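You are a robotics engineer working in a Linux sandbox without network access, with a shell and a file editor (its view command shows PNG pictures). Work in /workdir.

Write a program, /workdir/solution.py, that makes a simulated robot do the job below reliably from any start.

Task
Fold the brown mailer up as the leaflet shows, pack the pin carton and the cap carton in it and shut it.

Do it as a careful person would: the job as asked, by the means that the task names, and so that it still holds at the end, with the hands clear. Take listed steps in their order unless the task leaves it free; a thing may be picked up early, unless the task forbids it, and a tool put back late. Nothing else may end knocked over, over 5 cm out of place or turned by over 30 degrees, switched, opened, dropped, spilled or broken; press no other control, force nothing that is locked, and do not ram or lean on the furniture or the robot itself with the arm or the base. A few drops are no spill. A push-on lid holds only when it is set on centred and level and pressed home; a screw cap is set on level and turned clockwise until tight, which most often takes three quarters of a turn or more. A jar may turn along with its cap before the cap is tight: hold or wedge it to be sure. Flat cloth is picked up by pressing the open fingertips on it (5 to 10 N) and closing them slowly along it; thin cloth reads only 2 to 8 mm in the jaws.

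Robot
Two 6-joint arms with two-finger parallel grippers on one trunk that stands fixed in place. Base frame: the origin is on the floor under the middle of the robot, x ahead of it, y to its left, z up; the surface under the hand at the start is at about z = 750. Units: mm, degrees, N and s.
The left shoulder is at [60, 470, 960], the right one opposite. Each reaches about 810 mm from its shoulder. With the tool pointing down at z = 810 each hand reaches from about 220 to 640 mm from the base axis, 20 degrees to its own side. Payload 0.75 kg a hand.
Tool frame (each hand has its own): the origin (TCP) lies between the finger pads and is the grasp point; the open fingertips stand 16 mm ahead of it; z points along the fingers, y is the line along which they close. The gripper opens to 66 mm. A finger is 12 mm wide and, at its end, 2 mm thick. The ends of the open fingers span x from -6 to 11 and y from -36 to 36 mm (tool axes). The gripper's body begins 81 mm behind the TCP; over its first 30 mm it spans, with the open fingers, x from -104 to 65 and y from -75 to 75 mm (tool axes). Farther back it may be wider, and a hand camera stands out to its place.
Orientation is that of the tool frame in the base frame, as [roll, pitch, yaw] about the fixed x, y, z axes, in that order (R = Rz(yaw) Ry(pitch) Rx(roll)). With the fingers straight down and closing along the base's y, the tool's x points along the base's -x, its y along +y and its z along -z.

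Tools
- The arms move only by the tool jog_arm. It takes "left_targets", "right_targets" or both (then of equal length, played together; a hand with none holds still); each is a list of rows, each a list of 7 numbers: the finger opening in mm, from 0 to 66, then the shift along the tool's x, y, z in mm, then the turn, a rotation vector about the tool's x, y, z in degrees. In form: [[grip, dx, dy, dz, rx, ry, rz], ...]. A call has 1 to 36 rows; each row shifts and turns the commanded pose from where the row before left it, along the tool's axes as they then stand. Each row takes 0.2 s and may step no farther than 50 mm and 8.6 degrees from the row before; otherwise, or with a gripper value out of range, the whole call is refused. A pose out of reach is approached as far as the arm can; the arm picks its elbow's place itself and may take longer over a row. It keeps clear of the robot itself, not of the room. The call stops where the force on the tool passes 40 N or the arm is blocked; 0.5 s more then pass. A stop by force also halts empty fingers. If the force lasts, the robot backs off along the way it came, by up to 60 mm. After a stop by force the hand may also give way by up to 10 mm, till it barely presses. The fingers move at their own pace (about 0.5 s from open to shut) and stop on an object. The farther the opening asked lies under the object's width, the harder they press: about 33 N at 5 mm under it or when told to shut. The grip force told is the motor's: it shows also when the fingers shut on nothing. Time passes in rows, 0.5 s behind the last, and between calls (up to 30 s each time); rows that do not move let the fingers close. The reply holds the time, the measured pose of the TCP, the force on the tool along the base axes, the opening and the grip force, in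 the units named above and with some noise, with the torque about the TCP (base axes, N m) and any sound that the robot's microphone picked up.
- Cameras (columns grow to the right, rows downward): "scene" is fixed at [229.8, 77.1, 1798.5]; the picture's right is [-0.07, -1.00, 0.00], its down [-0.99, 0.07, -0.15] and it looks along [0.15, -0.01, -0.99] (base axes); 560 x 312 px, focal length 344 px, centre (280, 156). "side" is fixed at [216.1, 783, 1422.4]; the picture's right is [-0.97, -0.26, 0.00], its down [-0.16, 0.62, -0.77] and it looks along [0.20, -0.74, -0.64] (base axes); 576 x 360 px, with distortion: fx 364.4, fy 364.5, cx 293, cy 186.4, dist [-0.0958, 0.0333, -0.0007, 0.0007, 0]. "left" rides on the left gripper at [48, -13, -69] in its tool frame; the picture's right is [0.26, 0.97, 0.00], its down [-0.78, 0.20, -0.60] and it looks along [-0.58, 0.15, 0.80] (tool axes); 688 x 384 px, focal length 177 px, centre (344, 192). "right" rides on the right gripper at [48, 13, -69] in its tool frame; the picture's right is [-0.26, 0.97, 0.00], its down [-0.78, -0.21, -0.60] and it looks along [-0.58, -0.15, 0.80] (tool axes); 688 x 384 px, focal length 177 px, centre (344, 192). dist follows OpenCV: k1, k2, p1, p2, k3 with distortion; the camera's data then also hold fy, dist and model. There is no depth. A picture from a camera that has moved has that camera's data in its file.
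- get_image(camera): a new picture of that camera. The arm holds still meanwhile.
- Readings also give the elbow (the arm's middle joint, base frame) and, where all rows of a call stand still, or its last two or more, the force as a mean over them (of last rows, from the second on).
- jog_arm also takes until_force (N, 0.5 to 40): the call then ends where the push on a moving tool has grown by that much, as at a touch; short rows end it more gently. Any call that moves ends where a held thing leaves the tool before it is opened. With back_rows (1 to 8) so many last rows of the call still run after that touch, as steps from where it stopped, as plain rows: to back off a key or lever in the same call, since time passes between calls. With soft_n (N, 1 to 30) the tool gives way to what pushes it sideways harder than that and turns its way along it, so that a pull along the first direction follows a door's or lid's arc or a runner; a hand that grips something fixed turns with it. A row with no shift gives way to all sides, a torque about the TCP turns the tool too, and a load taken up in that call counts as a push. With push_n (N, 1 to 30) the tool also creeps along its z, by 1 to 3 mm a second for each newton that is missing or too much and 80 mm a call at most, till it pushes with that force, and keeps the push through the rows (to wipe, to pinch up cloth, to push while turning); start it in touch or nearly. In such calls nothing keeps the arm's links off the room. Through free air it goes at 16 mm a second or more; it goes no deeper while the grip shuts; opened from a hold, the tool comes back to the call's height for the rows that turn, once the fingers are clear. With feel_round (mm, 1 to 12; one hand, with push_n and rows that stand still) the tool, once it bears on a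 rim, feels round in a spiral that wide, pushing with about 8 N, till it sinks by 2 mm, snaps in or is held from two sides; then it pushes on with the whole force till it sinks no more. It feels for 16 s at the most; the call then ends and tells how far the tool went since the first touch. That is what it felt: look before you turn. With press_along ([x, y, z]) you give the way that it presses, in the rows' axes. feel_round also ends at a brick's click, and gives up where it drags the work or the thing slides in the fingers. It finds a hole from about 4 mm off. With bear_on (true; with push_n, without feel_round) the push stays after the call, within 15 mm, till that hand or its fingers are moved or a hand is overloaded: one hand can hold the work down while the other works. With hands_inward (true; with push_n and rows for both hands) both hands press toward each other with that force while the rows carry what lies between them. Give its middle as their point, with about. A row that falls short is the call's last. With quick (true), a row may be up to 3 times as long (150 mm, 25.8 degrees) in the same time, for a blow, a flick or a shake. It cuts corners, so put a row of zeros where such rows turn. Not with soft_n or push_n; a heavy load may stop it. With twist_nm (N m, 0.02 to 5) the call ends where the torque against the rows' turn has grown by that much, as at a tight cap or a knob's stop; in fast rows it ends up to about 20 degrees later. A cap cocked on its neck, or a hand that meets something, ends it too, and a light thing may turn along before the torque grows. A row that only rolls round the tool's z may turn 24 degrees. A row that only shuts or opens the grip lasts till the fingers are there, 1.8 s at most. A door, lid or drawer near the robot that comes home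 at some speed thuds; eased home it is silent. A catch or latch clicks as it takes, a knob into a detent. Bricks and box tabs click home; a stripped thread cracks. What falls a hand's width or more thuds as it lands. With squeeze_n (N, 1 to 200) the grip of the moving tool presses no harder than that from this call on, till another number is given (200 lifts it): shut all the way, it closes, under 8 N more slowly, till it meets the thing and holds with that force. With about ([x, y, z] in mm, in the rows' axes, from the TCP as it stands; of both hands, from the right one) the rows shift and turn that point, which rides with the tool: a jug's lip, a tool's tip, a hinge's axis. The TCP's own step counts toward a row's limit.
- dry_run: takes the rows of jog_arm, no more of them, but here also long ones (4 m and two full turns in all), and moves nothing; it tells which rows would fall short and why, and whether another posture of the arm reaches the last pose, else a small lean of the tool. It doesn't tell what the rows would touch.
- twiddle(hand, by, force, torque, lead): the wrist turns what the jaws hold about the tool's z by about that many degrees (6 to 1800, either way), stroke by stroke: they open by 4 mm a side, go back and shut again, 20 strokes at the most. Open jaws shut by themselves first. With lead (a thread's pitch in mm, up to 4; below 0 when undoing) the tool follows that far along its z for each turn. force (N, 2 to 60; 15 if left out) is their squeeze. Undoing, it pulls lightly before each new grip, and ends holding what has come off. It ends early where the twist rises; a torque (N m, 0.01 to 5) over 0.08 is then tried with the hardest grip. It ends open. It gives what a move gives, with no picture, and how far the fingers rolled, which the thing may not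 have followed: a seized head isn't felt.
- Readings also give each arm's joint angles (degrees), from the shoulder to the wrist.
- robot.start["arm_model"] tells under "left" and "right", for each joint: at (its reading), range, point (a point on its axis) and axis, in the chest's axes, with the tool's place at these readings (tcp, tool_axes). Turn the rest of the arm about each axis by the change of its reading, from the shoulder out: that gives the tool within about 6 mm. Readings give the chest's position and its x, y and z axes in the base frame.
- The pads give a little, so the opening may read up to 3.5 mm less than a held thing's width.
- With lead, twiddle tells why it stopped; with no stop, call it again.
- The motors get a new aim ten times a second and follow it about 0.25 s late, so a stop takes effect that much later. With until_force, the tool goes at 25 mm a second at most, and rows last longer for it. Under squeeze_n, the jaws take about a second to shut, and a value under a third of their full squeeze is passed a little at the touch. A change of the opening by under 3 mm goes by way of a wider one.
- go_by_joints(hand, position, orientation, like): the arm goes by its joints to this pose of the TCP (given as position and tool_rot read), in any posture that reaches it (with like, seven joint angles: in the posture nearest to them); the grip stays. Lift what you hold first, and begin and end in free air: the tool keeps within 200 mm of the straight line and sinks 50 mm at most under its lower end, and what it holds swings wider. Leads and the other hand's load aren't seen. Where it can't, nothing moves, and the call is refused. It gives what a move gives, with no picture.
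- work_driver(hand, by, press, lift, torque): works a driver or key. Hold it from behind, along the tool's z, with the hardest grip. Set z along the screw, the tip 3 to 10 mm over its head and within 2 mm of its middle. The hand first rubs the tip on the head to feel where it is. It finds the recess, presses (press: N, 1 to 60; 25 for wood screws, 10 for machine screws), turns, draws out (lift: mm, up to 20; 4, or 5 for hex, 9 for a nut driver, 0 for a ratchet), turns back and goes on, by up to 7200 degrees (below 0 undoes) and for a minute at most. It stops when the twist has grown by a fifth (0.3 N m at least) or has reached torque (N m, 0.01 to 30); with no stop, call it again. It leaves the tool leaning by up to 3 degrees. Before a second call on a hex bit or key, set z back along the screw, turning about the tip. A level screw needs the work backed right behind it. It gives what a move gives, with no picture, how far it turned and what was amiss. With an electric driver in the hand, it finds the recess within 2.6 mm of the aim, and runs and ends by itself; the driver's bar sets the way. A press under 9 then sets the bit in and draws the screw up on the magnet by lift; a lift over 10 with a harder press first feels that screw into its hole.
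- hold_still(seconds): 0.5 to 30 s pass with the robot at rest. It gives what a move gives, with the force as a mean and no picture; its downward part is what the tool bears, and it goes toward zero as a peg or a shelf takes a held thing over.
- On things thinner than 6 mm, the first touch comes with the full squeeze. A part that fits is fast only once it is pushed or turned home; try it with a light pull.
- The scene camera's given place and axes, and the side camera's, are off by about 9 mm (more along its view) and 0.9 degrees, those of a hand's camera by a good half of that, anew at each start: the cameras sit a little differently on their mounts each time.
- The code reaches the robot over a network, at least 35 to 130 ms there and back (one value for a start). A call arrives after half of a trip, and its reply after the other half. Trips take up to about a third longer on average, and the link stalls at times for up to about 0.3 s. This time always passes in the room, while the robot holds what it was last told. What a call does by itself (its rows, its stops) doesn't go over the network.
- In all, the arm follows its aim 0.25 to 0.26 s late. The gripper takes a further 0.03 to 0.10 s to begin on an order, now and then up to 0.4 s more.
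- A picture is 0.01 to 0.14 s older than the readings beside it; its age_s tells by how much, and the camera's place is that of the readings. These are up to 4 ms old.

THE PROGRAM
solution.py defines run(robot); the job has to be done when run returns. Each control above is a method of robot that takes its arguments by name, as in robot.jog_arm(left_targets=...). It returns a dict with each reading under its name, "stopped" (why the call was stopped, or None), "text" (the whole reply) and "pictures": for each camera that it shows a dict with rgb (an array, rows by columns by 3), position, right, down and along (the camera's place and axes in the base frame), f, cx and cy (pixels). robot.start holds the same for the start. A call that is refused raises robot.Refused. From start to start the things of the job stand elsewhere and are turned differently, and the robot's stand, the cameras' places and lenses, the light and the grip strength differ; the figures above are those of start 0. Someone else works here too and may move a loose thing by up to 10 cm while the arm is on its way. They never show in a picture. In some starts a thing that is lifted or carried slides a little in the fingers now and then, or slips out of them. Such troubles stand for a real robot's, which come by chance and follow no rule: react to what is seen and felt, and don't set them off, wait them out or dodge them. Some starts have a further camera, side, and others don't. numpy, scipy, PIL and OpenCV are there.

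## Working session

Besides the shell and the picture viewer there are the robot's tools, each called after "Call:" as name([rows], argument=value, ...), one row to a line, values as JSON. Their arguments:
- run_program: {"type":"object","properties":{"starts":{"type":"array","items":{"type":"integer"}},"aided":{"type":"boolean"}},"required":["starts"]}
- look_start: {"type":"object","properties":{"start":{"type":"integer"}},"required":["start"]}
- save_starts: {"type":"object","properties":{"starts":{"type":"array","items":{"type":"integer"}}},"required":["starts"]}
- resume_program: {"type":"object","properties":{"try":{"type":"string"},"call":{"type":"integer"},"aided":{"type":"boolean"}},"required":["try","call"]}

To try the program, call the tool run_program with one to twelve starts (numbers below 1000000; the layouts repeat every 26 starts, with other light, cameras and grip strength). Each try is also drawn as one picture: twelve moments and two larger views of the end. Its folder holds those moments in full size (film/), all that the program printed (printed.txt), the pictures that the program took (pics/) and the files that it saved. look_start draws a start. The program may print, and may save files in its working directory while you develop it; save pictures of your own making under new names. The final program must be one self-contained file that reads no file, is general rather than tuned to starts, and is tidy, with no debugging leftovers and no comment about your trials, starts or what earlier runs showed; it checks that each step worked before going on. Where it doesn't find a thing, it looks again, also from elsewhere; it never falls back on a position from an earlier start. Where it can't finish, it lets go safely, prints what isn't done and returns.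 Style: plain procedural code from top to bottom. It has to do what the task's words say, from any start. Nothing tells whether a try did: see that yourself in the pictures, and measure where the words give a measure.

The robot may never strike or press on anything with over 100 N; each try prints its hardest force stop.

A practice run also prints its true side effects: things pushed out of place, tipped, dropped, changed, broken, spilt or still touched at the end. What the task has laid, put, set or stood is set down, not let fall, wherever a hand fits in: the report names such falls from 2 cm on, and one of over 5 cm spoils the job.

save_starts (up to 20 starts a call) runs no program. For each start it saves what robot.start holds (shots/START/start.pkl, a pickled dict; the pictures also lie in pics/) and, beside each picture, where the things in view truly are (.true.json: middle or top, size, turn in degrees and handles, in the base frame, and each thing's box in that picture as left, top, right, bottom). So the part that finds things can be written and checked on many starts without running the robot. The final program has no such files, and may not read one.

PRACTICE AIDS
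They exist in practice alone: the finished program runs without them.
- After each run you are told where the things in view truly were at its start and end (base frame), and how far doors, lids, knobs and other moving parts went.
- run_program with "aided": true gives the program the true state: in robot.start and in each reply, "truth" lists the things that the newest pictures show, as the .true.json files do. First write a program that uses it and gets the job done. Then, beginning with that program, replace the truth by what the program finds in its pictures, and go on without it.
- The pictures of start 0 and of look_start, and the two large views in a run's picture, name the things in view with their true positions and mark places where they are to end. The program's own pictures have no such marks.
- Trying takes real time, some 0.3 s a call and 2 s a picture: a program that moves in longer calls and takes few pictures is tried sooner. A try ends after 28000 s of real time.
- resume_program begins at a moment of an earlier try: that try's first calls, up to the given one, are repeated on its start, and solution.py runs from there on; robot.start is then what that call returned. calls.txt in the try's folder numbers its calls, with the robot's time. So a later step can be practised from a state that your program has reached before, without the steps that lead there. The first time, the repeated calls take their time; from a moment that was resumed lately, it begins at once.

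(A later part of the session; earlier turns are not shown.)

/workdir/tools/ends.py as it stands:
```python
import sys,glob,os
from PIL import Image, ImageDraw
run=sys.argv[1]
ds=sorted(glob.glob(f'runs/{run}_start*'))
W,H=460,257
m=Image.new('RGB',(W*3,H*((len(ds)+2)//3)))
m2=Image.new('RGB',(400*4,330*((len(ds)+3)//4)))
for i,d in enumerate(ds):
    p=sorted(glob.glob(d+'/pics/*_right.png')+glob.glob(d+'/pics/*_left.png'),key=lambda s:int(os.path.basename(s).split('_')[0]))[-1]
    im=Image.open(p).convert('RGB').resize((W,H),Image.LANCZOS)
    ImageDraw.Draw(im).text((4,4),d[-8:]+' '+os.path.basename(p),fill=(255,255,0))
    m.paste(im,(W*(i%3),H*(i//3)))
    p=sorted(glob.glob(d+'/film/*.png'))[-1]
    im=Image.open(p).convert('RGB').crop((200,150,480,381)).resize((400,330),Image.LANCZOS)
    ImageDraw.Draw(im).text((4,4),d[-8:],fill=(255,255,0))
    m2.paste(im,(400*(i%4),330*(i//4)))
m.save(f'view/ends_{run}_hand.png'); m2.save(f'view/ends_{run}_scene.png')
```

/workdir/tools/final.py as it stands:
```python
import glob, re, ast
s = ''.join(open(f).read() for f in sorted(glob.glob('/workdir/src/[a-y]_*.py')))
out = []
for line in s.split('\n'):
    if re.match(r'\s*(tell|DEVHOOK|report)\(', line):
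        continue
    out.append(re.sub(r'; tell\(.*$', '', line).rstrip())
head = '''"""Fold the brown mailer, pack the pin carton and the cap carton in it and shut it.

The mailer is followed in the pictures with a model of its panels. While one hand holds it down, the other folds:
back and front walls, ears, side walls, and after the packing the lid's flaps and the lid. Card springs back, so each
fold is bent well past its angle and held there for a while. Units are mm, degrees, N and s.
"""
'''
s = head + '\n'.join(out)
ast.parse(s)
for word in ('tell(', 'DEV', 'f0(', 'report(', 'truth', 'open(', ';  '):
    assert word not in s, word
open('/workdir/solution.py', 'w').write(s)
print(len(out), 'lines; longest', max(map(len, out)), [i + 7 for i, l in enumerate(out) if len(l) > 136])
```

View /workdir/view/m.png

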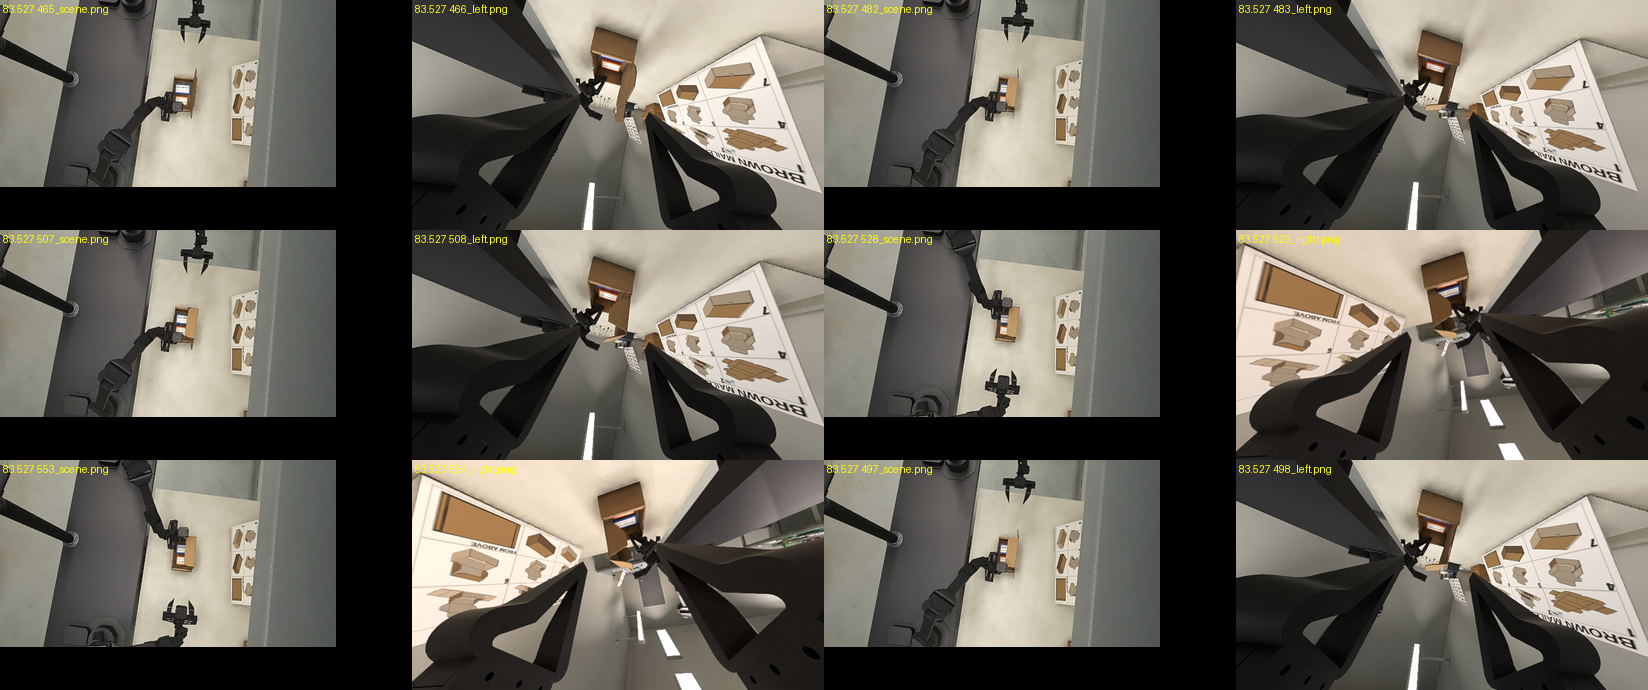

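```bash
cd /workdir && grep -n "sight_carton" src/*.py && python3 tools/final.py && python3 -m py_compile solution.py && cp -r src src_084 && cp solution.py src_084/solution_final.txt
```

```text
src/d_pack.py:51:def sight_carton(hand, near, tolerance):
src/d_pack.py:101:        place = sight_carton(hand, place, tolerance)
src/d_pack.py:132:    top[:2] = sight_carton(hand, place, 20)[:2]
1649 lines; longest 136 []
```

Call:
run_program(starts=[535,536,537,538,539,540,541,542,543,544,545,546])

```text
start 535: the program ran to its end; ended at 1253 s after 500 calls; force stops 0; side effects: none; picture: runs/084_start535/film.png
truly, at the start (base frame, mm): brown mailer middle [317.0, 61.0, 751.0], turned -84.0 degrees; pin carton middle [315.0, 365.0, 758.0], turned -115.0 degrees; brown mailer inside top [321.0, 61.0, 753.0], turned -84.0 degrees; cap carton middle [522.0, -155.0, 759.0], turned 100.0 degrees; blue plug middle [403.0, -585.0, 757.0], turned -90.0 degrees; white plug middle [331.0, -583.0, 757.0], turned -90.0 degrees; yellow plug middle [475.0, -585.0, 757.0], turned -90.0 degrees; red plug middle [367.0, -505.0, 757.0], turned -90.0 degrees; black plug middle [439.0, -503.0, 757.0], turned -90.0 degrees; green plug middle [295.0, -505.0, 757.0], turned -90.0 degrees; brown mailer left lid wing middle [465.0, 177.0, 751.0], turned to 0.0 degrees (shut 90.0, open 0.0); brown mailer left inner wall middle [296.0, 243.0, 751.0], turned to -0.0 degrees (shut 90.0, open 0.0); brown mailer left back ear middle [384.0, 177.0, 751.0], turned to 0.0 degrees (shut 90.0, open 0.0); brown mailer left wall top middle [300.0, 211.0, 751.0], turned to -0.0 degrees (shut 90.0, open 0.0); brown mailer left outer wall middle [304.0, 178.0, 751.0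], turned to -0.0 degrees (shut 90.0, open 0.0); brown mailer lid middle [476.0, 79.0, 751.0], turned to -0.0 degrees (shut 90.0, open 0.0)
truly, at the end (base frame, mm): brown mailer middle [391.0, -2.0, 751.0], turned -92.0 degrees; pin carton middle [392.0, 31.0, 761.0], turned 177.0 degrees; brown mailer inside top [395.0, -2.0, 753.0], turned -92.0 degrees; cap carton middle [391.0, -34.0, 762.0], turned 177.0 degrees; green plug middle [295.0, -505.0, 757.0], turned -90.0 degrees; red plug middle [367.0, -505.0, 757.0], turned -90.0 degrees; white plug middle [331.0, -583.0, 757.0], turned -90.0 degrees; blue plug middle [403.0, -585.0, 757.0], turned -90.0 degrees; black plug middle [439.0, -503.0, 757.0], turned -90.0 degrees; yellow plug middle [475.0, -585.0, 757.0], turned -90.0 degrees
truly, parts that move: brown mailer left lid wing turns from 90 (shut) to 0 (open) degrees: 0 at the start, 0 to 156.4 on the way, 92 at the end; brown mailer left inner wall turns from 90 (shut) to 0 (open) degrees: -0 at the start, -0 to 98.2 on the way, 86.5 at the end; brown mailer left back ear turns from 90 (shut) to 0 (open) degrees: 0 at the start, -40.7 to 147.7 on the way, 89.5 at the end; brown mailer left wall top turns from 90 (shut) to 0 (open) degrees: -0 at the start, -0.2 to 99.2 on the way, 92.8 at the end; brown mailer left outer wall turns from 90 (shut) to 0 (open) degrees: -0 at the start, -0.1 to 90.4 on the way, 89.5 at the end; brown mailer lid turns from 90 (shut) to 0 (open) degrees: -0 at the start, -3.5 to 91.4 on the way, 91.4 at the end; brown mailer left front ear turns from 90 (shut) to 0 (open) degrees: -0 at the start, -20.9 to 146.5 on the way, 89.4 at the end; brown mailer front wall turns from 90 (shut) to 0 (open) degrees: 0 at the start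, 0 to 143.8 on the way, 86.3 at the end
The mailer is folded, packed and shut.

start 536: the program ran to its end; ended at 1253 s after 492 calls; force stops 0; side effects: none; picture: runs/084_start536/film.png
truly, at the start (base frame, mm): brown mailer middle [351.0, 62.0, 751.0], turned -75.0 degrees; pin carton middle [439.0, 362.0, 758.0], turned 80.0 degrees; brown mailer inside top [355.0, 63.0, 753.0], turned -75.0 degrees; cap carton middle [479.0, -260.0, 759.0], turned 123.0 degrees; brown mailer left outer wall middle [321.0, 176.0, 751.0], turned to -0.0 degrees (shut 90.0, open 0.0); brown mailer left wall top middle [312.0, 207.0, 751.0], turned to -0.0 degrees (shut 90.0, open 0.0); brown mailer left inner wall middle [304.0, 238.0, 751.0], turned to -0.0 degrees (shut 90.0, open 0.0); brown mailer left front ear middle [246.0, 145.0, 751.0], turned to -0.0 degrees (shut 90.0, open 0.0); brown mailer left back ear middle [400.0, 186.0, 751.0], turned to 0.0 degrees (shut 90.0, open 0.0); brown mailer right front ear middle [302.0, -63.0, 751.0], turned to -0.0 degrees (shut 90.0, open 0.0); brown mailer front wall middle [273.0, 41.0, 751.0], turned to 0.0 degrees (shut 90.0, open 0.0); brown mailer right outer wall middle [382.0, -52.0, 751.0], turned to -0.0 degrees (shut 90.0, open 0.0); brown mailer back wall middle [430.0, 83.0, 751.0], turned to -0.0 degrees (shut 90.0, open 0.0); brown mailer right wall top middle [390.0, -84.0, 751.0], turned to -0.0 degrees (shut 90.0, open 0.0); brown mailer left lid wing middle [481.0, 198.0, 751.0], turned to 0.0 degrees (shut 90.0, open 0.0); brown mailer right inner wall middle [399.0, -115.0, 751.0], turned to -0.0 degrees (shut 90.0, open 0.0)
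truly, at the end (base frame, mm): brown mailer middle [397.0, -3.0, 751.0], turned -90.0 degrees; pin carton middle [399.0, 27.0, 761.0], turned 1.0 degrees; brown mailer inside top [401.0, -3.0, 753.0], turned -90.0 degrees; cap carton middle [396.0, -40.0, 762.0], turned -180.0 degrees; green plug middle [345.0, -505.0, 757.0], turned -90.0 degrees; white plug middle [381.0, -583.0, 757.0], turned -90.0 degrees; red plug middle [417.0, -505.0, 757.0], turned -90.0 degrees; blue plug middle [453.0, -585.0, 757.0], turned -90.0 degrees; black plug middle [489.0, -503.0, 757.0], turned -90.0 degrees; yellow plug middle [525.0, -585.0, 757.0], turned -90.0 degrees
truly, parts that move: brown mailer left outer wall turns from 90 (shut) to 0 (open) degrees: -0 at the start, -0.1 to 90.4 on the way, 89.5 at the end; brown mailer left wall top turns from 90 (shut) to 0 (open) degrees: -0 at the start, -0.1 to 98.2 on the way, 92.1 at the end; brown mailer left inner wall turns from 90 (shut) to 0 (open) degrees: -0 at the start, -0 to 110.6 on the way, 87.1 at the end; brown mailer left front ear turns from 90 (shut) to 0 (open) degrees: -0 at the start, -9.7 to 144 on the way, 89.4 at the end; brown mailer left back ear turns from 90 (shut) to 0 (open) degrees: 0 at the start, -47.2 to 148 on the way, 89.5 at the end; brown mailer right front ear turns from 90 (shut) to 0 (open) degrees: -0 at the start, -9.7 to 143.3 on the way, 89.4 at the end; brown mailer front wall turns from 90 (shut) to 0 (open) degrees: 0 at the start, 0 to 139.5 on the way, 86.3 at the end; brown mailer right outer wall turns from 90 (shut) to 0 (open) degrees: -0 at the start, -1.4 to 90.4 on the way, 89.5 at the end
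The mailer is folded, packed and shut.

start 537: the program ran to its end; ended at 1444 s after 575 calls; force stops 1, the hardest at 40 N; side effects: none; picture: runs/084_start537/film.png
truly, at the start (base frame, mm): brown mailer middle [386.0, 21.0, 751.0], turned -124.0 degrees; pin carton middle [605.0, 187.0, 758.0], turned -85.0 degrees; brown mailer inside top [390.0, 19.0, 753.0], turned -124.0 degrees; cap carton middle [337.0, -223.0, 759.0], turned -166.0 degrees; brown mailer right back ear middle [393.0, -112.0, 751.0], turned to 0.0 degrees (shut 90.0, open 0.0); brown mailer right lid wing middle [466.0, -150.0, 751.0], turned to 0.0 degrees (shut 90.0, open 0.0); brown mailer right inner wall middle [285.0, -131.0, 751.0], turned to -0.0 degrees (shut 90.0, open 0.0); brown mailer right wall top middle [303.0, -104.0, 751.0], turned to -0.0 degrees (shut 90.0, open 0.0); brown mailer right outer wall middle [321.0, -77.0, 751.0], turned to -0.0 degrees (shut 90.0, open 0.0); brown mailer back wall middle [454.0, -24.0, 751.0], turned to -0.0 degrees (shut 90.0, open 0.0); brown mailer lid middle [520.0, -68.0, 751.0], turned to -0.0 degrees (shut 90.0, open 0.0); brown mailer right front ear middle [261.0, -24.0, 751.0], turned to -0.0 degrees (shut 90.0, open 0.0); brown mailer tuck flap middle [583.0, -110.0, 751.0], turned to -0.0 degrees (shut 90.0, open 0.0); brown mailer front wall middle [319.0, 66.0, 751.0], turned to 0.0 degrees (shut 90.0, open 0.0); brown mailer left lid wing middle [575.0, 14.0, 751.0], turned to 0.0 degrees (shut 90.0, open 0.0); brown mailer left back ear middle [512.0, 66.0, 751.0], turned to 0.0 degrees (shut 90.0, open 0.0)
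truly, at the end (base frame, mm): brown mailer middle [386.0, 7.0, 751.0], turned -92.0 degrees; pin carton middle [389.0, 36.0, 761.0], turned 178.0 degrees; brown mailer inside top [390.0, 7.0, 753.0], turned -92.0 degrees; cap carton middle [386.0, -29.0, 762.0], turned 179.0 degrees; green plug middle [345.0, -605.0, 757.0], turned -90.0 degrees; red plug middle [417.0, -605.0, 757.0], turned -90.0 degrees; white plug middle [381.0, -683.0, 757.0], turned -90.0 degrees; black plug middle [489.0, -603.0, 757.0], turned -90.0 degrees; blue plug middle [453.0, -685.0, 757.0], turned -90.0 degrees; yellow plug middle [525.0, -685.0, 757.0], turned -90.0 degrees
truly, parts that move: brown mailer right back ear turns from 90 (shut) to 0 (open) degrees: 0 at the start, -34.5 to 144.5 on the way, 89.5 at the end; brown mailer right lid wing turns from 90 (shut) to 0 (open) degrees: 0 at the start, -7.1 to 154.8 on the way, 92.2 at the end; brown mailer right inner wall turns from 90 (shut) to 0 (open) degrees: -0 at the start, -0.2 to 115.6 on the way, 87.6 at the end; brown mailer right wall top turns from 90 (shut) to 0 (open) degrees: -0 at the start, -0.4 to 99.3 on the way, 91.7 at the end; brown mailer right outer wall turns from 90 (shut) to 0 (open) degrees: -0 at the start, -1.5 to 90.4 on the way, 89.5 at the end; brown mailer back wall turns from 90 (shut) to 0 (open) degrees: -0 at the start, -0.1 to 149.8 on the way, 91.3 at the end; brown mailer lid turns from 90 (shut) to 0 (open) degrees: -0 at the start, -3.6 to 91.4 on the way, 91.4 at the end; brown mailer right front ear turns from 90 (shut) to 0 (open) degrees: -0 at the start, -8.2 to 146.3 on the way, 89.4 at the end
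Trying to roll the left side wall over: the side flap caught on something
Trying to roll the right side wall over: stopped in row 10 (right hand): the force on the tool passed its limit at 40 N (the readings are from after the stop); the commanded pose is now the measured one
The mailer is folded, packed and shut.

start 538: the program ran to its end; ended at 1226 s after 481 calls; force stops 0; side effects: none; picture: runs/084_start538/film.png
truly, at the start (base frame, mm): brown mailer middle [378.0, 11.0, 751.0], turned -61.0 degrees; pin carton middle [554.0, 363.0, 758.0], turned 123.0 degrees; brown mailer inside top [381.0, 13.0, 753.0], turned -61.0 degrees; cap carton middle [473.0, -344.0, 759.0], turned 52.0 degrees; brown mailer left outer wall middle [320.0, 114.0, 751.0], turned to -0.0 degrees (shut 90.0, open 0.0); brown mailer left wall top middle [304.0, 143.0, 751.0], turned to -0.0 degrees (shut 90.0, open 0.0); brown mailer left inner wall middle [289.0, 171.0, 751.0], turned to -0.0 degrees (shut 90.0, open 0.0); brown mailer left back ear middle [395.0, 143.0, 751.0], turned to 0.0 degrees (shut 90.0, open 0.0); brown mailer left front ear middle [256.0, 66.0, 751.0], turned to -0.0 degrees (shut 90.0, open 0.0); brown mailer front wall middle [307.0, -28.0, 751.0], turned to 0.0 degrees (shut 90.0, open 0.0); brown mailer back wall middle [449.0, 50.0, 751.0], turned to -0.0 degrees (shut 90.0, open 0.0); brown mailer left lid wing middle [470.0, 175.0, 751.0], turned to 0.0 degrees (shut 90.0, open 0.0); brown mailer right front ear middle [360.0, -122.0, 751.0], turned to -0.0 degrees (shut 90.0, open 0.0); brown mailer lid middle [518.0, 89.0, 751.0], turned to -0.0 degrees (shut 90.0, open 0.0); brown mailer right outer wall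 middle [435.0, -92.0, 751.0], turned to -0.0 degrees (shut 90.0, open 0.0); brown mailer right wall top middle [451.0, -121.0, 751.0], turned to -0.0 degrees (shut 90.0, open 0.0)
truly, at the end (base frame, mm): brown mailer middle [393.0, -2.0, 751.0], turned -90.0 degrees; pin carton middle [394.0, 33.0, 761.0], turned -1.0 degrees; brown mailer inside top [397.0, -2.0, 753.0], turned -90.0 degrees; cap carton middle [400.0, -34.0, 762.0], turned 178.0 degrees; green plug middle [345.0, -505.0, 757.0], turned -90.0 degrees; white plug middle [381.0, -583.0, 757.0], turned -90.0 degrees; red plug middle [417.0, -505.0, 757.0], turned -90.0 degrees; blue plug middle [453.0, -585.0, 757.0], turned -90.0 degrees; black plug middle [489.0, -503.0, 757.0], turned -90.0 degrees; yellow plug middle [525.0, -585.0, 757.0], turned -90.0 degrees
truly, parts that move: brown mailer left outer wall turns from 90 (shut) to 0 (open) degrees: -0 at the start, -0.1 to 90.4 on the way, 89.5 at the end; brown mailer left wall top turns from 90 (shut) to 0 (open) degrees: -0 at the start, -0 to 98.4 on the way, 92.8 at the end; brown mailer left inner wall turns from 90 (shut) to 0 (open) degrees: -0 at the start, -0 to 110.1 on the way, 86.5 at the end; brown mailer left back ear turns from 90 (shut) to 0 (open) degrees: 0 at the start, -35.5 to 147.2 on the way, 89.5 at the end; brown mailer left front ear turns from 90 (shut) to 0 (open) degrees: -0 at the start, -11.9 to 141.9 on the way, 89.4 at the end; brown mailer front wall turns from 90 (shut) to 0 (open) degrees: 0 at the start, 0 to 140.5 on the way, 85.6 at the end; brown mailer back wall turns from 90 (shut) to 0 (open) degrees: -0 at the start, -0 to 150.1 on the way, 91.3 at the end; brown mailer left lid wing turns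 from 90 (shut) to 0 (open) degrees: 0 at the start, 0 to 155.7 on the way, 89 at the end
The mailer is folded, packed and shut.

start 539: the program ran to its end; ended at 1260 s after 482 calls; force stops 0; side effects: none; picture: runs/084_start539/film.png
truly, at the start (base frame, mm): brown mailer middle [360.0, 138.0, 751.0], turned -97.0 degrees; pin carton middle [527.0, 322.0, 758.0], turned 124.0 degrees; brown mailer inside top [364.0, 137.0, 753.0], turned -97.0 degrees; cap carton middle [332.0, -237.0, 759.0], turned -78.0 degrees; brown mailer right wall top middle [340.0, -12.0, 751.0], turned to -0.0 degrees (shut 90.0, open 0.0); brown mailer right inner wall middle [336.0, -44.0, 751.0], turned to -0.0 degrees (shut 90.0, open 0.0); brown mailer right front ear middle [267.0, 41.0, 751.0], turned to -0.0 degrees (shut 90.0, open 0.0); brown mailer right outer wall middle [345.0, 21.0, 751.0], turned to -0.0 degrees (shut 90.0, open 0.0); brown mailer right back ear middle [425.0, 21.0, 751.0], turned to 0.0 degrees (shut 90.0, open 0.0); brown mailer front wall middle [280.0, 148.0, 751.0], turned to 0.0 degrees (shut 90.0, open 0.0); brown mailer left wall top middle [379.0, 287.0, 751.0], turned to -0.0 degrees (shut 90.0, open 0.0); brown mailer left outer wall middle [375.0, 255.0, 751.0], turned to -0.0 degrees (shut 90.0, open 0.0); brown mailer left inner wall middle [383.0, 319.0, 751.0], turned to -0.0 degrees (shut 90.0, open 0.0); brown mailer left front ear middle [294.0, 254.0, 751.0], turned to -0.0 degrees (shut 90.0, open 0.0); brown mailer back wall middle [440.0, 127.0, 751.0], turned to -0.0 degrees (shut 90.0, open 0.0); brown mailer left back ear middle [452.0, 234.0, 751.0], turned to 0.0 degrees (shut 90.0, open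 0.0)
truly, at the end (base frame, mm): brown mailer middle [388.0, -3.0, 751.0], turned -91.0 degrees; pin carton middle [389.0, 29.0, 761.0], turned -1.0 degrees; cap carton middle [387.0, -37.0, 762.0], turned -2.0 degrees; white plug middle [331.0, -533.0, 757.0], turned -90.0 degrees; green plug middle [295.0, -455.0, 757.0], turned -90.0 degrees; red plug middle [367.0, -455.0, 757.0], turned -90.0 degrees; blue plug middle [403.0, -535.0, 757.0], turned -90.0 degrees; black plug middle [439.0, -453.0, 757.0], turned -90.0 degrees; yellow plug middle [475.0, -535.0, 757.0], turned -90.0 degrees
truly, parts that move: brown mailer right wall top turns from 90 (shut) to 0 (open) degrees: -0 at the start, -0.4 to 98.5 on the way, 92.7 at the end; brown mailer right inner wall turns from 90 (shut) to 0 (open) degrees: -0 at the start, -0.3 to 99.5 on the way, 86.6 at the end; brown mailer right front ear turns from 90 (shut) to 0 (open) degrees: -0 at the start, -11.4 to 140 on the way, 89.4 at the end; brown mailer right outer wall turns from 90 (shut) to 0 (open) degrees: -0 at the start, -1.4 to 90.4 on the way, 89.5 at the end; brown mailer right back ear turns from 90 (shut) to 0 (open) degrees: 0 at the start, -35.1 to 142.1 on the way, 89.5 at the end; brown mailer front wall turns from 90 (shut) to 0 (open) degrees: 0 at the start, 0 to 140.3 on the way, 86.9 at the end; brown mailer left wall top turns from 90 (shut) to 0 (open) degrees: -0 at the start, -0.1 to 99 on the way, 91.1 at the end; brown mailer left outer wall turns from 90 (shut) to 0 (open) degrees: -0 at the start, -0.1 to 90.4 on the way, 89.5 at the end
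The mailer is folded, packed and shut.

start 540: the program ran to its end; ended at 1234 s after 484 calls; force stops 0; side effects: none; picture: runs/084_start540/film.png
truly, at the start (base frame, mm): brown mailer middle [373.0, -95.0, 751.0], turned -100.0 degrees; pin carton middle [306.0, 253.0, 758.0], turned -84.0 degrees; brown mailer inside top [377.0, -96.0, 753.0], turned -100.0 degrees; cap carton middle [452.0, -442.0, 759.0], turned 51.0 degrees; brown mailer left front ear middle [314.0, 25.0, 751.0], turned to -0.0 degrees (shut 90.0, open 0.0); brown mailer left wall top middle [400.0, 53.0, 751.0], turned to -0.0 degrees (shut 90.0, open 0.0); brown mailer left outer wall middle [394.0, 21.0, 751.0], turned to -0.0 degrees (shut 90.0, open 0.0); brown mailer left inner wall middle [406.0, 85.0, 751.0], turned to -0.0 degrees (shut 90.0, open 0.0); brown mailer left back ear middle [471.0, -4.0, 751.0], turned to 0.0 degrees (shut 90.0, open 0.0); brown mailer front wall middle [294.0, -81.0, 751.0], turned to 0.0 degrees (shut 90.0, open 0.0); brown mailer right inner wall middle [341.0, -275.0, 751.0], turned to -0.0 degrees (shut 90.0, open 0.0); brown mailer back wall middle [453.0, -110.0, 751.0], turned to -0.0 degrees (shut 90.0, open 0.0); brown mailer right wall top middle [347.0, -244.0, 751.0], turned to -0.0 degrees (shut 90.0, open 0.0); brown mailer right back ear middle [433.0, -215.0, 751.0], turned to 0.0 degrees (shut 90.0, open 0.0); brown mailer left lid wing middle [549.0, -27.0, 751.0], turned to 0.0 degrees (shut 90.0, open 0.0); brown mailer right outer wall middle [353.0, -211.0, 751.0], turned to -0.0 degrees (shut 90.0, open 0.0)
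truly, at the end (base frame, mm): brown mailer middle [386.0, -2.0, 751.0], turned -92.0 degrees; pin carton middle [389.0, 31.0, 761.0], turned 178.0 degrees; brown mailer inside top [390.0, -3.0, 753.0], turned -92.0 degrees; cap carton middle [386.0, -36.0, 762.0], turned 178.0 degrees; green plug middle [345.0, -605.0, 757.0], turned -90.0 degrees; red plug middle [417.0, -605.0, 757.0], turned -90.0 degrees; white plug middle [381.0, -683.0, 757.0], turned -90.0 degrees; black plug middle [489.0, -603.0, 757.0], turned -90.0 degrees; blue plug middle [453.0, -685.0, 757.0], turned -90.0 degrees; yellow plug middle [525.0, -685.0, 757.0], turned -90.0 degrees
truly, parts that move: brown mailer left front ear turns from 90 (shut) to 0 (open) degrees: -0 at the start, -9.3 to 144.9 on the way, 89.4 at the end; brown mailer left wall top turns from 90 (shut) to 0 (open) degrees: -0 at the start, -0.1 to 99 on the way, 92.4 at the end; brown mailer left outer wall turns from 90 (shut) to 0 (open) degrees: -0 at the start, -0.1 to 90.4 on the way, 89.5 at the end; brown mailer left inner wall turns from 90 (shut) to 0 (open) degrees: -0 at the start, -0 to 118.1 on the way, 86.8 at the end; brown mailer left back ear turns from 90 (shut) to 0 (open) degrees: 0 at the start, -42.8 to 144.3 on the way, 89.5 at the end; brown mailer front wall turns from 90 (shut) to 0 (open) degrees: 0 at the start, 0 to 139.3 on the way, 85.8 at the end; brown mailer right inner wall turns from 90 (shut) to 0 (open) degrees: -0 at the start, -0.5 to 99.7 on the way, 86.6 at the end; brown mailer back wall turns from 90 (shut) to 0 (open) degrees: -0 at the start, -0.1 to 151.9 on the way, 91.3 at the end
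The mailer is folded, packed and shut.

start 541: the program ran to its end; ended at 1273 s after 492 calls; force stops 0; side effects: none; picture: runs/084_start541/film.png
truly, at the start (base frame, mm): brown mailer middle [406.0, -31.0, 751.0], turned -115.0 degrees; pin carton middle [399.0, 242.0, 758.0], turned 170.0 degrees; brown mailer inside top [410.0, -33.0, 753.0], turned -115.0 degrees; cap carton middle [419.0, -391.0, 759.0], turned -177.0 degrees; brown mailer left front ear middle [379.0, 100.0, 751.0], turned to -0.0 degrees (shut 90.0, open 0.0); brown mailer front wall middle [333.0, 3.0, 751.0], turned to 0.0 degrees (shut 90.0, open 0.0); brown mailer right inner wall middle [330.0, -197.0, 751.0], turned to -0.0 degrees (shut 90.0, open 0.0); brown mailer left outer wall middle [455.0, 76.0, 751.0], turned to -0.0 degrees (shut 90.0, open 0.0); brown mailer right wall top middle [343.0, -168.0, 751.0], turned to -0.0 degrees (shut 90.0, open 0.0); brown mailer right outer wall middle [357.0, -138.0, 751.0], turned to -0.0 degrees (shut 90.0, open 0.0); brown mailer left wall top middle [469.0, 106.0, 751.0], turned to -0.0 degrees (shut 90.0, open 0.0); brown mailer right back ear middle [433.0, -162.0, 751.0], turned to 0.0 degrees (shut 90.0, open 0.0); brown mailer left inner wall middle [482.0, 135.0, 751.0], turned to -0.0 degrees (shut 90.0, open 0.0); brown mailer right front ear middle [289.0, -95.0, 751.0], turned to -0.0 degrees (shut 90.0, open 0.0); brown mailer right lid wing middle [511.0, -188.0, 751.0], turned to 0.0 degrees (shut 90.0, open 0.0); brown mailer left back ear middle [523.0, 33.0, 751.0], turned to 0.0 degrees (shut 90.0, open 0.0)
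truly, at the end (base frame, mm): brown mailer middle [388.0, 6.0, 751.0], turned -90.0 degrees; pin carton middle [387.0, 41.0, 761.0], turned -4.0 degrees; brown mailer inside top [392.0, 6.0, 753.0], turned -90.0 degrees; cap carton middle [383.0, -28.0, 762.0], turned 0.0 degrees; green plug middle [395.0, -605.0, 757.0], turned -90.0 degrees; red plug middle [467.0, -605.0, 757.0], turned -90.0 degrees; white plug middle [431.0, -683.0, 757.0], turned -90.0 degrees; black plug middle [539.0, -603.0, 757.0], turned -90.0 degrees; blue plug middle [503.0, -685.0, 757.0], turned -90.0 degrees; yellow plug middle [575.0, -685.0, 757.0], turned -90.0 degrees
truly, parts that move: brown mailer left front ear turns from 90 (shut) to 0 (open) degrees: -0 at the start, -13.5 to 142.5 on the way, 89.4 at the end; brown mailer front wall turns from 90 (shut) to 0 (open) degrees: 0 at the start, 0 to 141.3 on the way, 88.1 at the end; brown mailer right inner wall turns from 90 (shut) to 0 (open) degrees: -0 at the start, -0.3 to 106.9 on the way, 87.1 at the end; brown mailer left outer wall turns from 90 (shut) to 0 (open) degrees: -0 at the start, -0.1 to 90.4 on the way, 89.5 at the end; brown mailer right wall top turns from 90 (shut) to 0 (open) degrees: -0 at the start, -0.5 to 98 on the way, 92.2 at the end; brown mailer right outer wall turns from 90 (shut) to 0 (open) degrees: -0 at the start, -1.3 to 90.4 on the way, 89.5 at the end; brown mailer left wall top turns from 90 (shut) to 0 (open) degrees: -0 at the start, -0 to 99.1 on the way, 93 at the end; brown mailer right back ear turns from 90 (shut) to 0 (open) degrees: 0 at the start, -36.9 to 144.8 on the way, 89.5 at the end
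Trying to raise the back wall: the left hand cannot reach there
The mailer is folded, packed and shut.

start 542: the program ran to its end; ended at 1237 s after 483 calls; force stops 0; side effects: none; picture: runs/084_start542/film.png
truly, at the start (base frame, mm): brown mailer middle [370.0, -129.0, 751.0], turned -109.0 degrees; pin carton middle [535.0, 178.0, 758.0], turned 156.0 degrees; brown mailer inside top [374.0, -130.0, 753.0], turned -109.0 degrees; cap carton middle [441.0, -466.0, 759.0], turned -136.0 degrees; brown mailer left front ear middle [330.0, -1.0, 751.0], turned to -0.0 degrees (shut 90.0, open 0.0); brown mailer left wall top middle [420.0, 14.0, 751.0], turned to -0.0 degrees (shut 90.0, open 0.0); brown mailer left inner wall middle [430.0, 44.0, 751.0], turned to -0.0 degrees (shut 90.0, open 0.0); brown mailer left outer wall middle [409.0, -17.0, 751.0], turned to -0.0 degrees (shut 90.0, open 0.0); brown mailer front wall middle [294.0, -102.0, 751.0], turned to 0.0 degrees (shut 90.0, open 0.0); brown mailer left back ear middle [481.0, -53.0, 751.0], turned to 0.0 degrees (shut 90.0, open 0.0); brown mailer right back ear middle [410.0, -256.0, 751.0], turned to 0.0 degrees (shut 90.0, open 0.0); brown mailer right lid wing middle [490.0, -274.0, 751.0], turned to 0.0 degrees (shut 90.0, open 0.0); brown mailer right inner wall middle [310.0, -301.0, 751.0], turned to -0.0 degrees (shut 90.0, open 0.0); brown mailer right wall top middle [321.0, -271.0, 751.0], turned to -0.0 degrees (shut 90.0, open 0.0); brown mailer right outer wall middle [332.0, -240.0, 751.0], turned to -0.0 degrees (shut 90.0, open 0.0); brown mailer back wall middle [447.0, -155.0, 751.0], turned to -0.0 degrees (shut 90.0, open 0.0)
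truly, at the end (base frame, mm): brown mailer middle [387.0, 6.0, 751.0], turned -94.0 degrees; pin carton middle [393.0, 39.0, 761.0], turned -5.0 degrees; brown mailer inside top [391.0, 6.0, 753.0], turned -94.0 degrees; cap carton middle [386.0, -26.0, 762.0], turned -4.0 degrees; green plug middle [345.0, -655.0, 757.0], turned -90.0 degrees; red plug middle [417.0, -655.0, 757.0], turned -90.0 degrees; black plug middle [489.0, -653.0, 757.0], turned -90.0 degrees; white plug middle [381.0, -733.0, 757.0], turned -90.0 degrees; blue plug middle [453.0, -735.0, 757.0], turned -90.0 degrees; yellow plug middle [525.0, -735.0, 757.0], turned -90.0 degrees
truly, parts that move: brown mailer left front ear turns from 90 (shut) to 0 (open) degrees: -0 at the start, -10 to 145.3 on the way, 89.4 at the end; brown mailer left wall top turns from 90 (shut) to 0 (open) degrees: -0 at the start, -0 to 99.4 on the way, 92.9 at the end; brown mailer left inner wall turns from 90 (shut) to 0 (open) degrees: -0 at the start, -0 to 100.7 on the way, 86.4 at the end; brown mailer left outer wall turns from 90 (shut) to 0 (open) degrees: -0 at the start, -0.1 to 90.4 on the way, 89.5 at the end; brown mailer front wall turns from 90 (shut) to 0 (open) degrees: 0 at the start, 0 to 139.6 on the way, 85.5 at the end; brown mailer left back ear turns from 90 (shut) to 0 (open) degrees: 0 at the start, -32.6 to 145.5 on the way, 89.5 at the end; brown mailer right back ear turns from 90 (shut) to 0 (open) degrees: 0 at the start, -32.6 to 144.7 on the way, 89.5 at the end; brown mailer right lid wing turns from 90 (shut) to 0 (open) degrees: 0 at the start, -12 to 156.2 on the way, 93.1 at the end
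The mailer is folded, packed and shut.

start 543: the program ran to its end; ended at 1230 s after 489 calls; force stops 0; side effects: none; picture: runs/084_start543/film.png
truly, at the start (base frame, mm): brown mailer middle [371.0, 30.0, 751.0], turned -86.0 degrees; pin carton middle [373.0, 336.0, 758.0], turned -93.0 degrees; brown mailer inside top [375.0, 30.0, 753.0], turned -86.0 degrees; cap carton middle [301.0, -339.0, 759.0], turned -10.0 degrees; brown mailer left inner wall middle [358.0, 212.0, 751.0], turned to -0.0 degrees (shut 90.0, open 0.0); brown mailer left wall top middle [360.0, 180.0, 751.0], turned to -0.0 degrees (shut 90.0, open 0.0); brown mailer left outer wall middle [362.0, 148.0, 751.0], turned to -0.0 degrees (shut 90.0, open 0.0); brown mailer right front ear middle [299.0, -83.0, 751.0], turned to -0.0 degrees (shut 90.0, open 0.0); brown mailer left front ear middle [284.0, 132.0, 751.0], turned to -0.0 degrees (shut 90.0, open 0.0); brown mailer left back ear middle [443.0, 143.0, 751.0], turned to 0.0 degrees (shut 90.0, open 0.0); brown mailer right outer wall middle [379.0, -88.0, 751.0], turned to -0.0 degrees (shut 90.0, open 0.0); brown mailer right wall top middle [381.0, -121.0, 751.0], turned to -0.0 degrees (shut 90.0, open 0.0); brown mailer front wall middle [290.0, 24.0, 751.0], turned to 0.0 degrees (shut 90.0, open 0.0); brown mailer right inner wall middle [383.0, -152.0, 751.0], turned to -0.0 degrees (shut 90.0, open 0.0); brown mailer left lid wing middle [524.0, 139.0, 751.0], turned to 0.0 degrees (shut 90.0, open 0.0); brown mailer right back ear middle [457.0, -72.0, 751.0], turned to 0.0 degrees (shut 90.0, open 0.0)
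truly, at the end (base frame, mm): brown mailer middle [393.0, 4.0, 751.0], turned -88.0 degrees; pin carton middle [394.0, 33.0, 761.0], turned -179.0 degrees; brown mailer inside top [397.0, 4.0, 753.0], turned -88.0 degrees; cap carton middle [394.0, -32.0, 762.0], turned 1.0 degrees; green plug middle [295.0, -555.0, 757.0], turned -90.0 degrees; red plug middle [367.0, -555.0, 757.0], turned -90.0 degrees; white plug middle [331.0, -633.0, 757.0], turned -90.0 degrees; black plug middle [439.0, -553.0, 757.0], turned -90.0 degrees; blue plug middle [403.0, -635.0, 757.0], turned -90.0 degrees; yellow plug middle [475.0, -635.0, 757.0], turned -90.0 degrees
truly, parts that move: brown mailer left inner wall turns from 90 (shut) to 0 (open) degrees: -0 at the start, -0 to 100.4 on the way, 86.5 at the end; brown mailer left wall top turns from 90 (shut) to 0 (open) degrees: -0 at the start, -0 to 99.5 on the way, 92.8 at the end; brown mailer left outer wall turns from 90 (shut) to 0 (open) degrees: -0 at the start, -0.1 to 90.4 on the way, 89.5 at the end; brown mailer right front ear turns from 90 (shut) to 0 (open) degrees: -0 at the start, -5.4 to 141.3 on the way, 89.4 at the end; brown mailer left front ear turns from 90 (shut) to 0 (open) degrees: -0 at the start, -5.4 to 144.2 on the way, 89.4 at the end; brown mailer left back ear turns from 90 (shut) to 0 (open) degrees: 0 at the start, -35.4 to 146.7 on the way, 89.5 at the end; brown mailer right outer wall turns from 90 (shut) to 0 (open) degrees: -0 at the start, -1.5 to 90.4 on the way, 89.5 at the end; brown mailer right wall top turns from 90 (shut) to 0 (open) degrees: -0 at the start, -0.3 to 98.1 on the way, 92.9 at the end
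The mailer is folded, packed and shut.

start 544: the program ran to its end; ended at 1249 s after 494 calls; force stops 0; side effects: none; picture: runs/084_start544/film.png
truly, at the start (base frame, mm): brown mailer middle [346.0, 37.0, 751.0], turned -116.0 degrees; pin carton middle [424.0, 312.0, 758.0], turned -14.0 degrees; brown mailer inside top [349.0, 35.0, 753.0], turned -116.0 degrees; cap carton middle [383.0, -277.0, 759.0], turned -119.0 degrees; brown mailer right inner wall middle [267.0, -128.0, 751.0], turned to -0.0 degrees (shut 90.0, open 0.0); brown mailer right wall top middle [281.0, -99.0, 751.0], turned to -0.0 degrees (shut 90.0, open 0.0); brown mailer right outer wall middle [295.0, -70.0, 751.0], turned to -0.0 degrees (shut 90.0, open 0.0); brown mailer right front ear middle [228.0, -26.0, 751.0], turned to -0.0 degrees (shut 90.0, open 0.0); brown mailer left front ear middle [320.0, 168.0, 751.0], turned to -0.0 degrees (shut 90.0, open 0.0); brown mailer right back ear middle [371.0, -94.0, 751.0], turned to 0.0 degrees (shut 90.0, open 0.0); brown mailer left outer wall middle [396.0, 143.0, 751.0], turned to -0.0 degrees (shut 90.0, open 0.0); brown mailer front wall middle [273.0, 72.0, 751.0], turned to 0.0 degrees (shut 90.0, open 0.0); brown mailer left wall top middle [411.0, 173.0, 751.0], turned to -0.0 degrees (shut 90.0, open 0.0); brown mailer left inner wall middle [424.0, 202.0, 751.0], turned to -0.0 degrees (shut 90.0, open 0.0); brown mailer right lid wing middle [448.0, -121.0, 751.0], turned to 0.0 degrees (shut 90.0, open 0.0); brown mailer left back ear middle [464.0, 100.0, 751.0], turned to 0.0 degrees (shut 90.0, open 0.0)
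truly, at the end (base frame, mm): brown mailer middle [385.0, 3.0, 751.0], turned -91.0 degrees; pin carton middle [384.0, 34.0, 761.0], turned -3.0 degrees; brown mailer inside top [389.0, 3.0, 753.0], turned -91.0 degrees; cap carton middle [381.0, -29.0, 762.0], turned -1.0 degrees; green plug middle [345.0, -505.0, 757.0], turned -90.0 degrees; white plug middle [381.0, -583.0, 757.0], turned -90.0 degrees; red plug middle [417.0, -505.0, 757.0], turned -90.0 degrees; blue plug middle [453.0, -585.0, 757.0], turned -90.0 degrees; black plug middle [489.0, -503.0, 757.0], turned -90.0 degrees; yellow plug middle [525.0, -585.0, 757.0], turned -90.0 degrees
truly, parts that move: brown mailer right inner wall turns from 90 (shut) to 0 (open) degrees: -0 at the start, -0.2 to 100.4 on the way, 86.8 at the end; brown mailer right wall top turns from 90 (shut) to 0 (open) degrees: -0 at the start, -0.6 to 99.3 on the way, 92.5 at the end; brown mailer right outer wall turns from 90 (shut) to 0 (open) degrees: -0 at the start, -1.6 to 90.4 on the way, 89.5 at the end; brown mailer right front ear turns from 90 (shut) to 0 (open) degrees: -0 at the start, -9.6 to 143.4 on the way, 89.4 at the end; brown mailer left front ear turns from 90 (shut) to 0 (open) degrees: -0 at the start, -9.6 to 140.7 on the way, 89.4 at the end; brown mailer right back ear turns from 90 (shut) to 0 (open) degrees: 0 at the start, -29.7 to 144.5 on the way, 89.5 at the end; brown mailer left outer wall turns from 90 (shut) to 0 (open) degrees: -0 at the start, -0.1 to 90.4 on the way, 89.5 at the end; brown mailer front wall turns from 90 (shut) to 0 (open) degrees: 0 at the start, 0 to 139.5 on the way, 85.1 at the end
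The mailer is folded, packed and shut.

start 545: the program ran to its end; ended at 1289 s after 508 calls; force stops 0; side effects: none; picture: runs/084_start545/film.png
truly, at the start (base frame, mm): brown mailer middle [347.0, -86.0, 751.0], turned -55.0 degrees; pin carton middle [380.0, 179.0, 758.0], turned 20.0 degrees; brown mailer inside top [351.0, -84.0, 753.0], turned -55.0 degrees; cap carton middle [339.0, -471.0, 759.0], turned 53.0 degrees; brown mailer left outer wall middle [281.0, 11.0, 751.0], turned to -0.0 degrees (shut 90.0, open 0.0); brown mailer left wall top middle [262.0, 38.0, 751.0], turned to -0.0 degrees (shut 90.0, open 0.0); brown mailer left inner wall middle [244.0, 64.0, 751.0], turned to -0.0 degrees (shut 90.0, open 0.0); brown mailer left back ear middle [352.0, 47.0, 751.0], turned to 0.0 degrees (shut 90.0, open 0.0); brown mailer left front ear middle [221.0, -43.0, 751.0], turned to -0.0 degrees (shut 90.0, open 0.0); brown mailer right inner wall middle [451.0, -237.0, 751.0], turned to -0.0 degrees (shut 90.0, open 0.0); brown mailer right front ear middle [343.0, -220.0, 751.0], turned to -0.0 degrees (shut 90.0, open 0.0); brown mailer back wall middle [414.0, -40.0, 751.0], turned to -0.0 degrees (shut 90.0, open 0.0); brown mailer left lid wing middle [424.0, 86.0, 751.0], turned to 0.0 degrees (shut 90.0, open 0.0); brown mailer right wall top middle [433.0, -211.0, 751.0], turned to -0.0 degrees (shut 90.0, open 0.0); brown mailer front wall middle [281.0, -132.0, 751.0], turned to 0.0 degrees (shut 90.0, open 0.0); brown mailer right outer wall middle [414.0, -183.0, 751.0], turned to -0.0 degrees (shut 90.0, open 0.0)
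truly, at the end (base frame, mm): brown mailer middle [390.0, 7.0, 751.0], turned -90.0 degrees; pin carton middle [388.0, 40.0, 761.0], turned -1.0 degrees; brown mailer inside top [394.0, 7.0, 753.0], turned -90.0 degrees; cap carton middle [388.0, -26.0, 762.0], turned 180.0 degrees; green plug middle [295.0, -655.0, 757.0], turned -90.0 degrees; red plug middle [367.0, -655.0, 757.0], turned -90.0 degrees; black plug middle [439.0, -653.0, 757.0], turned -90.0 degrees; white plug middle [331.0, -733.0, 757.0], turned -90.0 degrees; blue plug middle [403.0, -735.0, 757.0], turned -90.0 degrees; yellow plug middle [475.0, -735.0, 757.0], turned -90.0 degrees
truly, parts that move: brown mailer left outer wall turns from 90 (shut) to 0 (open) degrees: -0 at the start, -0.1 to 90.4 on the way, 89.5 at the end; brown mailer left wall top turns from 90 (shut) to 0 (open) degrees: -0 at the start, -0 to 99.4 on the way, 92.5 at the end; brown mailer left inner wall turns from 90 (shut) to 0 (open) degrees: -0 at the start, -0 to 102.7 on the way, 86.8 at the end; brown mailer left back ear turns from 90 (shut) to 0 (open) degrees: 0 at the start, -46 to 142.3 on the way, 89.5 at the end; brown mailer left front ear turns from 90 (shut) to 0 (open) degrees: -0 at the start, -14 to 138.9 on the way, 89.4 at the end; brown mailer right inner wall turns from 90 (shut) to 0 (open) degrees: -0 at the start, -0.3 to 100.1 on the way, 86.6 at the end; brown mailer right front ear turns from 90 (shut) to 0 (open) degrees: -0 at the start, -14 to 148.2 on the way, 89.4 at the end; brown mailer back wall turns from 90 (shut) to 0 (open) degrees: -0 at the start, -0 to 152.8 on the way, 91.3 at the end
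Trying to fold in the right ears: the right back ear jams
The mailer is folded, packed and shut.

start 546: the program ran to its end; ended at 1285 s after 525 calls; force stops 0; side effects: none; picture: runs/084_start546/film.png
truly, at the start (base frame, mm): brown mailer middle [386.0, 25.0, 751.0], turned -61.0 degrees; pin carton middle [337.0, 367.0, 758.0], turned -127.0 degrees; brown mailer inside top [390.0, 27.0, 753.0], turned -61.0 degrees; cap carton middle [389.0, -240.0, 759.0], turned -34.0 degrees; brown mailer right front ear middle [368.0, -107.0, 751.0], turned to -0.0 degrees (shut 90.0, open 0.0); brown mailer left back ear middle [404.0, 158.0, 751.0], turned to 0.0 degrees (shut 90.0, open 0.0); brown mailer left lid wing middle [480.0, 189.0, 751.0], turned to 0.0 degrees (shut 90.0, open 0.0); brown mailer front wall middle [315.0, -14.0, 751.0], turned to 0.0 degrees (shut 90.0, open 0.0); brown mailer right outer wall middle [443.0, -78.0, 751.0], turned to -0.0 degrees (shut 90.0, open 0.0); brown mailer left inner wall middle [298.0, 185.0, 751.0], turned to -0.0 degrees (shut 90.0, open 0.0); brown mailer left wall top middle [314.0, 157.0, 751.0], turned to -0.0 degrees (shut 90.0, open 0.0); brown mailer right wall top middle [459.0, -107.0, 751.0], turned to -0.0 degrees (shut 90.0, open 0.0); brown mailer left outer wall middle [329.0, 129.0, 751.0], turned to -0.0 degrees (shut 90.0, open 0.0); brown mailer right inner wall middle [474.0, -135.0, 751.0], turned to -0.0 degrees (shut 90.0, open 0.0); brown mailer lid middle [527.0, 102.0, 751.0], turned to -0.0 degrees (shut 90.0, open 0.0); brown mailer back wall middle [457.0, 64.0, 751.0], turned to -0.0 degrees (shut 90.0, open 0.0)
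truly, at the end (base frame, mm): brown mailer middle [388.0, 5.0, 751.0], turned -89.0 degrees; pin carton middle [388.0, 36.0, 761.0], turned 179.0 degrees; brown mailer inside top [392.0, 5.0, 753.0], turned -89.0 degrees; cap carton middle [388.0, -29.0, 762.0], turned -1.0 degrees; green plug middle [295.0, -505.0, 757.0], turned -90.0 degrees; red plug middle [367.0, -505.0, 757.0], turned -90.0 degrees; white plug middle [331.0, -583.0, 757.0], turned -90.0 degrees; blue plug middle [403.0, -585.0, 757.0], turned -90.0 degrees; black plug middle [439.0, -503.0, 757.0], turned -90.0 degrees; yellow plug middle [475.0, -585.0, 757.0], turned -90.0 degrees
truly, parts that move: brown mailer right front ear turns from 90 (shut) to 0 (open) degrees: -0 at the start, -11.6 to 144 on the way, 89.4 at the end; brown mailer left back ear turns from 90 (shut) to 0 (open) degrees: 0 at the start, -33.9 to 143 on the way, 89.5 at the end; brown mailer left lid wing turns from 90 (shut) to 0 (open) degrees: 0 at the start, 0 to 152.1 on the way, 89.7 at the end; brown mailer front wall turns from 90 (shut) to 0 (open) degrees: 0 at the start, 0 to 140.4 on the way, 85.2 at the end; brown mailer right outer wall turns from 90 (shut) to 0 (open) degrees: -0 at the start, -1.4 to 90.4 on the way, 89.5 at the end; brown mailer left inner wall turns from 90 (shut) to 0 (open) degrees: -0 at the start, -0 to 108.6 on the way, 87.2 at the end; brown mailer left wall top turns from 90 (shut) to 0 (open) degrees: -0 at the start, -0 to 98.5 on the way, 92 at the end; brown mailer right wall top turns from 90 (shut) to 0 (open) degrees: -0 at the start, -0.7 to 98.6 on the way, 92.2 at the end
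Trying to pack the cap carton: the cap carton does not lie as it seemed to
The mailer is folded, packed and shut.
```

```bash
cd /workdir && python3 tools/ends.py 084 && cmp solution.py src_084/solution_final.txt && echo same; grep -n "#" solution.py | cut -c1-150; grep -nE "print\(|open\(|pickle|truth|start [0-9]" solution.py
```

```text
same
15:# ---------------------------------------------------------------- the arms
21:GIVE = np.array([1.2, 0.22, 0.23, 4.0, 1.2, 4.0])           # degrees a joint yields per N m
24:HOME = np.array([378.0, 0.0, 0.0])                          # x, y and yaw at which both arms reach all of the box
321:# ---------------------------------------------------------------- the mailer's shape
322:# Its frame: the origin under the middle of the floor, a towards the lid, b to the left, z up.
334:          'tuck flap': ('lid', 0, 210.0)}                 # parent, the axis across the crease, the crease's place
387:# ---------------------------------------------------------------- seeing
678:# ---------------------------------------------------------------- handling the card
829:# ---------------------------------------------------------------- the back and front walls
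963:# ---------------------------------------------------------------- the ears and the side walls
1184:# ---------------------------------------------------------------- the cartons
1187:SWEPT = ((230, 520, 265), (340, 410, 360), (200, 555, 215), (200, 650, 135))        # x from, x to and |y| of where the work passes low
1432:# ---------------------------------------------------------------- the lid
1434:TUCKED = 114                                                # the tuck flap's angle at which it just clears the front wall
1588:# ---------------------------------------------------------------- the job
1603:            print('The %s hand could not draw back: %s' % (hand, trouble))
1610:        print('The hands could not go to rest: %s' % trouble)
1620:            print('Trying to %s: %s' % (title, trouble))
1651:            print('Not done: ' + '; '.join(each[0] for each in STEPS[number:]))
1654:    print('The mailer is folded, packed and shut.')
```

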